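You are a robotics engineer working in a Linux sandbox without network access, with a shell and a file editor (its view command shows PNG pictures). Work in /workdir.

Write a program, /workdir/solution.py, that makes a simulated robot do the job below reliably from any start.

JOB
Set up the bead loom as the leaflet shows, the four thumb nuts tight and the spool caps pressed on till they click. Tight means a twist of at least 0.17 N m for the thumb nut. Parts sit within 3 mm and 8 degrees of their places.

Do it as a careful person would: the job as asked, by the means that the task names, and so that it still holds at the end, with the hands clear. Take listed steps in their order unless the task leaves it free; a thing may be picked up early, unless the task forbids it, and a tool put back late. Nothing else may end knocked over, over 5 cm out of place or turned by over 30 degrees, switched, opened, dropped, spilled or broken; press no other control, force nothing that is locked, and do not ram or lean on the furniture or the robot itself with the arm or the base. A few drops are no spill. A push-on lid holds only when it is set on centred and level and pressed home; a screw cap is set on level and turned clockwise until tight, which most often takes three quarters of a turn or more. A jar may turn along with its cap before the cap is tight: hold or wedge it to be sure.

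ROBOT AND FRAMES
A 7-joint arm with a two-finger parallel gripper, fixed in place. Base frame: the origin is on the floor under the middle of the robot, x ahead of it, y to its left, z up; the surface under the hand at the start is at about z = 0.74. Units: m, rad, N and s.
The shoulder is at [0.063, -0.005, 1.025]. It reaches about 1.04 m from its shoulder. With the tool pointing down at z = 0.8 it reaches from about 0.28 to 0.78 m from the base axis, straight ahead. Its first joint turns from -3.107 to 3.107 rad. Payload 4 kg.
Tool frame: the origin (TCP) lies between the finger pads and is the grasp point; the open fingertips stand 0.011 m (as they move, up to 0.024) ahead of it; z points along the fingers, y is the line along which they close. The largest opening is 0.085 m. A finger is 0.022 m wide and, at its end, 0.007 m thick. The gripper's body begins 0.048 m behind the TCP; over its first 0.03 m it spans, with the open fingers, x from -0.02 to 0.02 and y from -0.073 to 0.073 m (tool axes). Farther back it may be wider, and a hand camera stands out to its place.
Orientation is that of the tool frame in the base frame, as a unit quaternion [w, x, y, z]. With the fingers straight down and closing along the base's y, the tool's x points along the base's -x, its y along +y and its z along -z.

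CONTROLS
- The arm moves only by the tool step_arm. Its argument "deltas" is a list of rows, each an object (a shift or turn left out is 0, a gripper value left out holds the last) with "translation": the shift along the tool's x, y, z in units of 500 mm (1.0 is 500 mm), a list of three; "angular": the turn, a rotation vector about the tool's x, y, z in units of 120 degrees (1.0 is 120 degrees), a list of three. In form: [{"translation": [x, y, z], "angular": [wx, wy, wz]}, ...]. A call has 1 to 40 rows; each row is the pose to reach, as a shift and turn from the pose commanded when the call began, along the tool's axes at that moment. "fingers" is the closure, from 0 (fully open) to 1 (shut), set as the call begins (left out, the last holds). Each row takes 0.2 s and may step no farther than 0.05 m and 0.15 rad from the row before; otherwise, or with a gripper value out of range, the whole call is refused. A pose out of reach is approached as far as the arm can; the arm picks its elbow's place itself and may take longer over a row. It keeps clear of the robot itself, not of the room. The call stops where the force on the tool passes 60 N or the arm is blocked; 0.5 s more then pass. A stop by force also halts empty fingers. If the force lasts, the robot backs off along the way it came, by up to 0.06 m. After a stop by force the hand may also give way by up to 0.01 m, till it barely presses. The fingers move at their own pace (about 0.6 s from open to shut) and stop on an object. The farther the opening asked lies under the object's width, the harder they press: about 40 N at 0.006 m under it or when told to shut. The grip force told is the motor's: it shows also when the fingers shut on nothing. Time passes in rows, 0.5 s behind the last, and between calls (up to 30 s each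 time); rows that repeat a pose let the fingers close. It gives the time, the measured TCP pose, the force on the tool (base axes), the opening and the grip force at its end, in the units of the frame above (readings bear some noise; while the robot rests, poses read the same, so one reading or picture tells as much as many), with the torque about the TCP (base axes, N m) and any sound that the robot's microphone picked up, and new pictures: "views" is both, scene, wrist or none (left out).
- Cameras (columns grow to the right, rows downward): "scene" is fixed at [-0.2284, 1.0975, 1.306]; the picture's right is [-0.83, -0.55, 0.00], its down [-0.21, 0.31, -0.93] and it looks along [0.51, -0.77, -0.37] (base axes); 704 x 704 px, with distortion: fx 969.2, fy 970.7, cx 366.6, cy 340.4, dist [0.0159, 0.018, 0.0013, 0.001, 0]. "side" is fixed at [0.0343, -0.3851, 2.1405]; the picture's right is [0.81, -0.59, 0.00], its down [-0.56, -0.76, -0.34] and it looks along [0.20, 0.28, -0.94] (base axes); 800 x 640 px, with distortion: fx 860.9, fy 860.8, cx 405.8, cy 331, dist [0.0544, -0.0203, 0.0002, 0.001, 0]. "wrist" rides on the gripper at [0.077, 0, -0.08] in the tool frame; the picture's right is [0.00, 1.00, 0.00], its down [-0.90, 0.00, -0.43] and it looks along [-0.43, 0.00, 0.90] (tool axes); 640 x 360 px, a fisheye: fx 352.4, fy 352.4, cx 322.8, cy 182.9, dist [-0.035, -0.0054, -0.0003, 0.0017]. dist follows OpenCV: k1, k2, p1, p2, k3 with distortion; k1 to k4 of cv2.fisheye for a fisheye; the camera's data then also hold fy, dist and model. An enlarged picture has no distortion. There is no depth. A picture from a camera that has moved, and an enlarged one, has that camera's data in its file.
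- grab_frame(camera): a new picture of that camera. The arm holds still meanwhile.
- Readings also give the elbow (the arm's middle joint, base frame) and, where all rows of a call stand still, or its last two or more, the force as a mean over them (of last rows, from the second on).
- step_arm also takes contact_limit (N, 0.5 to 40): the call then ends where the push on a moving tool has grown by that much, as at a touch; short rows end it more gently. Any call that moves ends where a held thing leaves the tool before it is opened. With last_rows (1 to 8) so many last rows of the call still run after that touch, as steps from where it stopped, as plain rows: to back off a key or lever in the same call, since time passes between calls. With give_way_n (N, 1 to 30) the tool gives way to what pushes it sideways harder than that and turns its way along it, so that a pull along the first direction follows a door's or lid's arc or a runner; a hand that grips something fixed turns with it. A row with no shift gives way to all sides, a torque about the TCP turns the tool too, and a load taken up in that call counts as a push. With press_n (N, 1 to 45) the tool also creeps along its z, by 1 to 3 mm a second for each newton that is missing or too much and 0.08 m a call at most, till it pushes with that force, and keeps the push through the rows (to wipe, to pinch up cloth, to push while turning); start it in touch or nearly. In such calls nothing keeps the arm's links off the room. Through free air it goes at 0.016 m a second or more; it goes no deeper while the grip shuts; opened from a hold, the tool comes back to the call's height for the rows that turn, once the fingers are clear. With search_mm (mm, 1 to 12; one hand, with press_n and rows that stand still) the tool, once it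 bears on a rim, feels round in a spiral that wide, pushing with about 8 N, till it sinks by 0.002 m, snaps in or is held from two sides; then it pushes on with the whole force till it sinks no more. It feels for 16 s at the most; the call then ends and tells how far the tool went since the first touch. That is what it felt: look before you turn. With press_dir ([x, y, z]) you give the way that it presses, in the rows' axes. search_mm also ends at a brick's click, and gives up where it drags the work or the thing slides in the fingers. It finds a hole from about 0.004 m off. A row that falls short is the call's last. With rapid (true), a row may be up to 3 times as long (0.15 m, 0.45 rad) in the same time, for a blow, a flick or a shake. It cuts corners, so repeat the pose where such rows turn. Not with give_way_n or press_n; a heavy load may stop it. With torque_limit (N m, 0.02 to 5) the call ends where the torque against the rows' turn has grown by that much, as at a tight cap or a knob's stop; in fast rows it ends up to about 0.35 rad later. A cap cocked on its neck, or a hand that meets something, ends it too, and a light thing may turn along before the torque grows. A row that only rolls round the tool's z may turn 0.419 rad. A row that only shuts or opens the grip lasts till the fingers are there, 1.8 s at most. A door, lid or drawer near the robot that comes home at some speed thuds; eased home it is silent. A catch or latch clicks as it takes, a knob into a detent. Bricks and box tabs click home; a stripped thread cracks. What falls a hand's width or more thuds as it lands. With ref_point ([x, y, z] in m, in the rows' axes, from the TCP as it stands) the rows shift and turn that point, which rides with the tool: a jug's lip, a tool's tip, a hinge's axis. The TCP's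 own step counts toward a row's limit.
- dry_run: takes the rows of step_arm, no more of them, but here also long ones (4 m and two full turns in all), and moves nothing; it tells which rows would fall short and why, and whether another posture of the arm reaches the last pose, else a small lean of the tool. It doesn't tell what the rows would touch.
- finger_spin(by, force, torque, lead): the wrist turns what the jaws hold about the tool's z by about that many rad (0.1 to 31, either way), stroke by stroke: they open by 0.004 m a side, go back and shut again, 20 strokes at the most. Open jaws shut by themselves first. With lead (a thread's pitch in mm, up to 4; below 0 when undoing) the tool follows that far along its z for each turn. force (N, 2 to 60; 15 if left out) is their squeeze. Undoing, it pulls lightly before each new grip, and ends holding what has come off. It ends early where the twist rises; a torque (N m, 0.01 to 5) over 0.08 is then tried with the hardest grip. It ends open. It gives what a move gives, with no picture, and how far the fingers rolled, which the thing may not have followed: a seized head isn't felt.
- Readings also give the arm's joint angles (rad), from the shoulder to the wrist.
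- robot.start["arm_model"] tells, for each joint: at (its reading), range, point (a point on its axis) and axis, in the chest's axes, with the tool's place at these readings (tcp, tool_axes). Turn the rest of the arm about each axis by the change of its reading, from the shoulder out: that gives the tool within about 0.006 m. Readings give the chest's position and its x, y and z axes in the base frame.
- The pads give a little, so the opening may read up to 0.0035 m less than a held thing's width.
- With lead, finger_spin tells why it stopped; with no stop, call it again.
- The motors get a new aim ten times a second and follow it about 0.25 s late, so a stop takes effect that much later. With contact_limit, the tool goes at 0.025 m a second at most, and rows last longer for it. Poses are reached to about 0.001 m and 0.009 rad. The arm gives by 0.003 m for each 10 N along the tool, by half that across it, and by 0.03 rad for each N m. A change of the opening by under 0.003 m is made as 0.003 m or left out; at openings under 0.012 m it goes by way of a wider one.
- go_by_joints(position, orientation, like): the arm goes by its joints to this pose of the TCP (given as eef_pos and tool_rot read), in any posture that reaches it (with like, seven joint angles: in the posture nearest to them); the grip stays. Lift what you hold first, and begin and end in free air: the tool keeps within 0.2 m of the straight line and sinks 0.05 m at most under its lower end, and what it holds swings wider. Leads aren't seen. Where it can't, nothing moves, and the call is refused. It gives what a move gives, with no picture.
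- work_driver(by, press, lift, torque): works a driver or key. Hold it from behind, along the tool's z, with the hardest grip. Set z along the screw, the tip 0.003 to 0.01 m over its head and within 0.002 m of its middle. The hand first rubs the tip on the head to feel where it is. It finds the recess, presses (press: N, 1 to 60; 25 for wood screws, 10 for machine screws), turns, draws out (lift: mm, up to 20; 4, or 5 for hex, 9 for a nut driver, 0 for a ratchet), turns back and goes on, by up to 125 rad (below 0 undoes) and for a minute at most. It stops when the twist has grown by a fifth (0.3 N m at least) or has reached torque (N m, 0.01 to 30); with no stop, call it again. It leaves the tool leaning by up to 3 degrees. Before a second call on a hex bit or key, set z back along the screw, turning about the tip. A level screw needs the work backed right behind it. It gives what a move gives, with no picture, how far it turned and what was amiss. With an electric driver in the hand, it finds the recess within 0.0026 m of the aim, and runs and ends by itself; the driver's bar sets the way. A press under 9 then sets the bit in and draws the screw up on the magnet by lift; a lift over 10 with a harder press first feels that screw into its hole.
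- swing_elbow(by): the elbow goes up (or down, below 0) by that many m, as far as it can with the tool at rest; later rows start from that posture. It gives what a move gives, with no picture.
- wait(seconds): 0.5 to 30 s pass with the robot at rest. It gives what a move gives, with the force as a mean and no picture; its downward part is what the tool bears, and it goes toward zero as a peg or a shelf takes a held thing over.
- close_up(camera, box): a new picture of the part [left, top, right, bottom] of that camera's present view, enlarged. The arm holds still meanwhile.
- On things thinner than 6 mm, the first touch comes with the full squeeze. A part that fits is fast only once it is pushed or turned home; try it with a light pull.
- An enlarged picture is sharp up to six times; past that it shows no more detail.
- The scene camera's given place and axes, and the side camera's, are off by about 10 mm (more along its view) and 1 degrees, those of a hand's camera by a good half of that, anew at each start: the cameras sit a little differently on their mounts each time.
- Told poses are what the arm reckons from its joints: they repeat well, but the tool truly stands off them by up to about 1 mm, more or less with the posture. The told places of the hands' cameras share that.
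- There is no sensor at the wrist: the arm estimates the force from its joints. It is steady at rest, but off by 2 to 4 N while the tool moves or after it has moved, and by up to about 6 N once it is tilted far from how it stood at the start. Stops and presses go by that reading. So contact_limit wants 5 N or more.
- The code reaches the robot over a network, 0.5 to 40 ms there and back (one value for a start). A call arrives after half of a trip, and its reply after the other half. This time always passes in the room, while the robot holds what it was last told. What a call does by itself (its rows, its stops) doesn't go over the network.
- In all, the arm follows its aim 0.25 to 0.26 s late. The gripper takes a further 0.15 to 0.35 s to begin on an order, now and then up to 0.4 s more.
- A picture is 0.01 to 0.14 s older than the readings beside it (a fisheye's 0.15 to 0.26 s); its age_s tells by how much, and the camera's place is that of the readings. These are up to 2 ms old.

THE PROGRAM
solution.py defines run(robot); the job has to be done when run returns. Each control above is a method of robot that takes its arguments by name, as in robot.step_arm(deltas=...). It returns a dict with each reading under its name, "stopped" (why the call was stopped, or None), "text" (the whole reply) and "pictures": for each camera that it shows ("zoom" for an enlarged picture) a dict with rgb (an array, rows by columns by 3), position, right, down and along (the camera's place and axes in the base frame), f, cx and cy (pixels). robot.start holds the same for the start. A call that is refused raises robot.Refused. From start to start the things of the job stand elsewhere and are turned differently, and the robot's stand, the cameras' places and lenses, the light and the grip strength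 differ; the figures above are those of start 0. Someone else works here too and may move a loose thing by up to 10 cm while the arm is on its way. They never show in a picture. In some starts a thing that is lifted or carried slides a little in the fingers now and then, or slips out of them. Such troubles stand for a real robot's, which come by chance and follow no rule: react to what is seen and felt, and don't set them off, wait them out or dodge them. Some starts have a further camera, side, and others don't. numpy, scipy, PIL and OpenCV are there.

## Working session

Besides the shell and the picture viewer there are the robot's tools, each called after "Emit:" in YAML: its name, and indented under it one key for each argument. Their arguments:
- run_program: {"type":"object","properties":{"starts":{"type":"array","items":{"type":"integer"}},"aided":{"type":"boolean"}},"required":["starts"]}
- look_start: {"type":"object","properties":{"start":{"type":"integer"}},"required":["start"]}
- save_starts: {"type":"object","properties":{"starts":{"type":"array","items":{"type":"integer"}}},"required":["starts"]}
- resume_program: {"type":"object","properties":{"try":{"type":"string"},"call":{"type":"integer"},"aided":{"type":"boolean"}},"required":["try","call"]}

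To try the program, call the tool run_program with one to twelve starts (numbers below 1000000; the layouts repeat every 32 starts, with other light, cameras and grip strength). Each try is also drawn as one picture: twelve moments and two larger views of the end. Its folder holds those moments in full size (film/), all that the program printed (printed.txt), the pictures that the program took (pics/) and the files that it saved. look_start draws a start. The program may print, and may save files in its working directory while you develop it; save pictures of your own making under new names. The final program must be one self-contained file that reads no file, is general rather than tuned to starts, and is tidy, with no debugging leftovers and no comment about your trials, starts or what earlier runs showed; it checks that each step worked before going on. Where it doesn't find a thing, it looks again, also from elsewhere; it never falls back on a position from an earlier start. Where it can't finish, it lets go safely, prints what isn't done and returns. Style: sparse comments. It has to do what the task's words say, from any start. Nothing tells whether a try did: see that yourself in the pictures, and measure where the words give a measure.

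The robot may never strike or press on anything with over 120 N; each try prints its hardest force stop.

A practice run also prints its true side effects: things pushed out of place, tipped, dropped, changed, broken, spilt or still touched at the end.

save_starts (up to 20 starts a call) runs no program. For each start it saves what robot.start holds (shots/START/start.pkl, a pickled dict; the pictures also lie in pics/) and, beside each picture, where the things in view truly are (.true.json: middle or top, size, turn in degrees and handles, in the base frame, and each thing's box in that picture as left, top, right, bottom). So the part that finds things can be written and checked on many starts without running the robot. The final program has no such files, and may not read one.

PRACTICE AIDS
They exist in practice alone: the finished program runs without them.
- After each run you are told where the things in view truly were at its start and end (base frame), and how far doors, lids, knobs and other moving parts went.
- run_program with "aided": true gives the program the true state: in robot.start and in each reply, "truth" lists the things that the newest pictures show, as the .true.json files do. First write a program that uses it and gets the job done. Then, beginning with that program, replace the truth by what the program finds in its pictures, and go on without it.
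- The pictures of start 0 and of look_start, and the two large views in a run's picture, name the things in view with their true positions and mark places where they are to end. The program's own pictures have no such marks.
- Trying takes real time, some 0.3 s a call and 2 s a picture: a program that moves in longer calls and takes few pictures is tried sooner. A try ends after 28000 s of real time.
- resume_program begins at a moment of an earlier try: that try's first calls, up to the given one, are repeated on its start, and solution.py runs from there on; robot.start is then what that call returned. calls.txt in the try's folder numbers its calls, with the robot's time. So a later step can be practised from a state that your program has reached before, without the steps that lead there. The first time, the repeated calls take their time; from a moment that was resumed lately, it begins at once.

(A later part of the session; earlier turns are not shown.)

View /tmp/scene_ends_last.png

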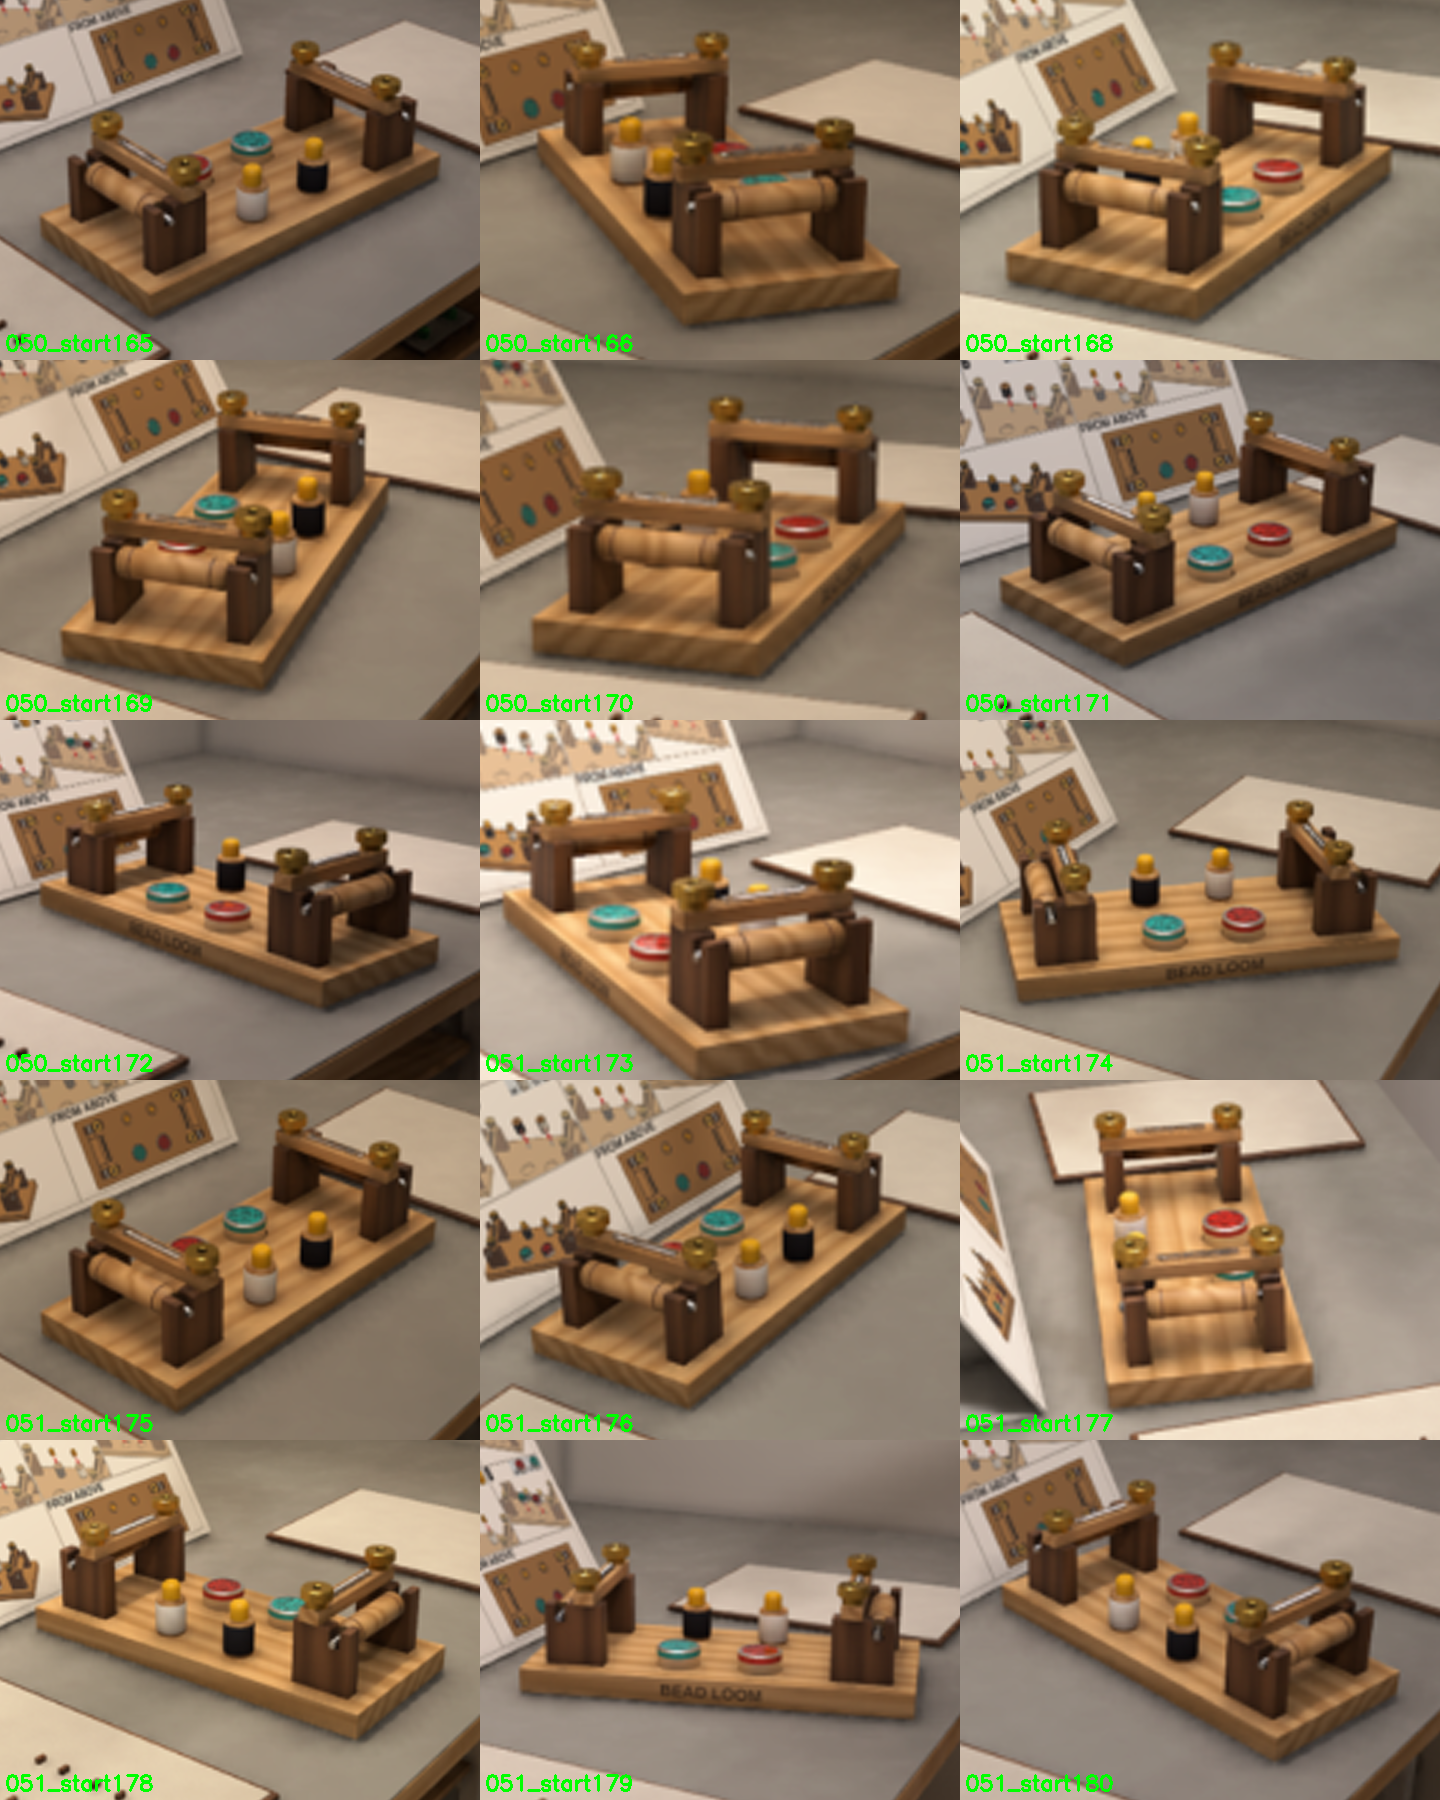

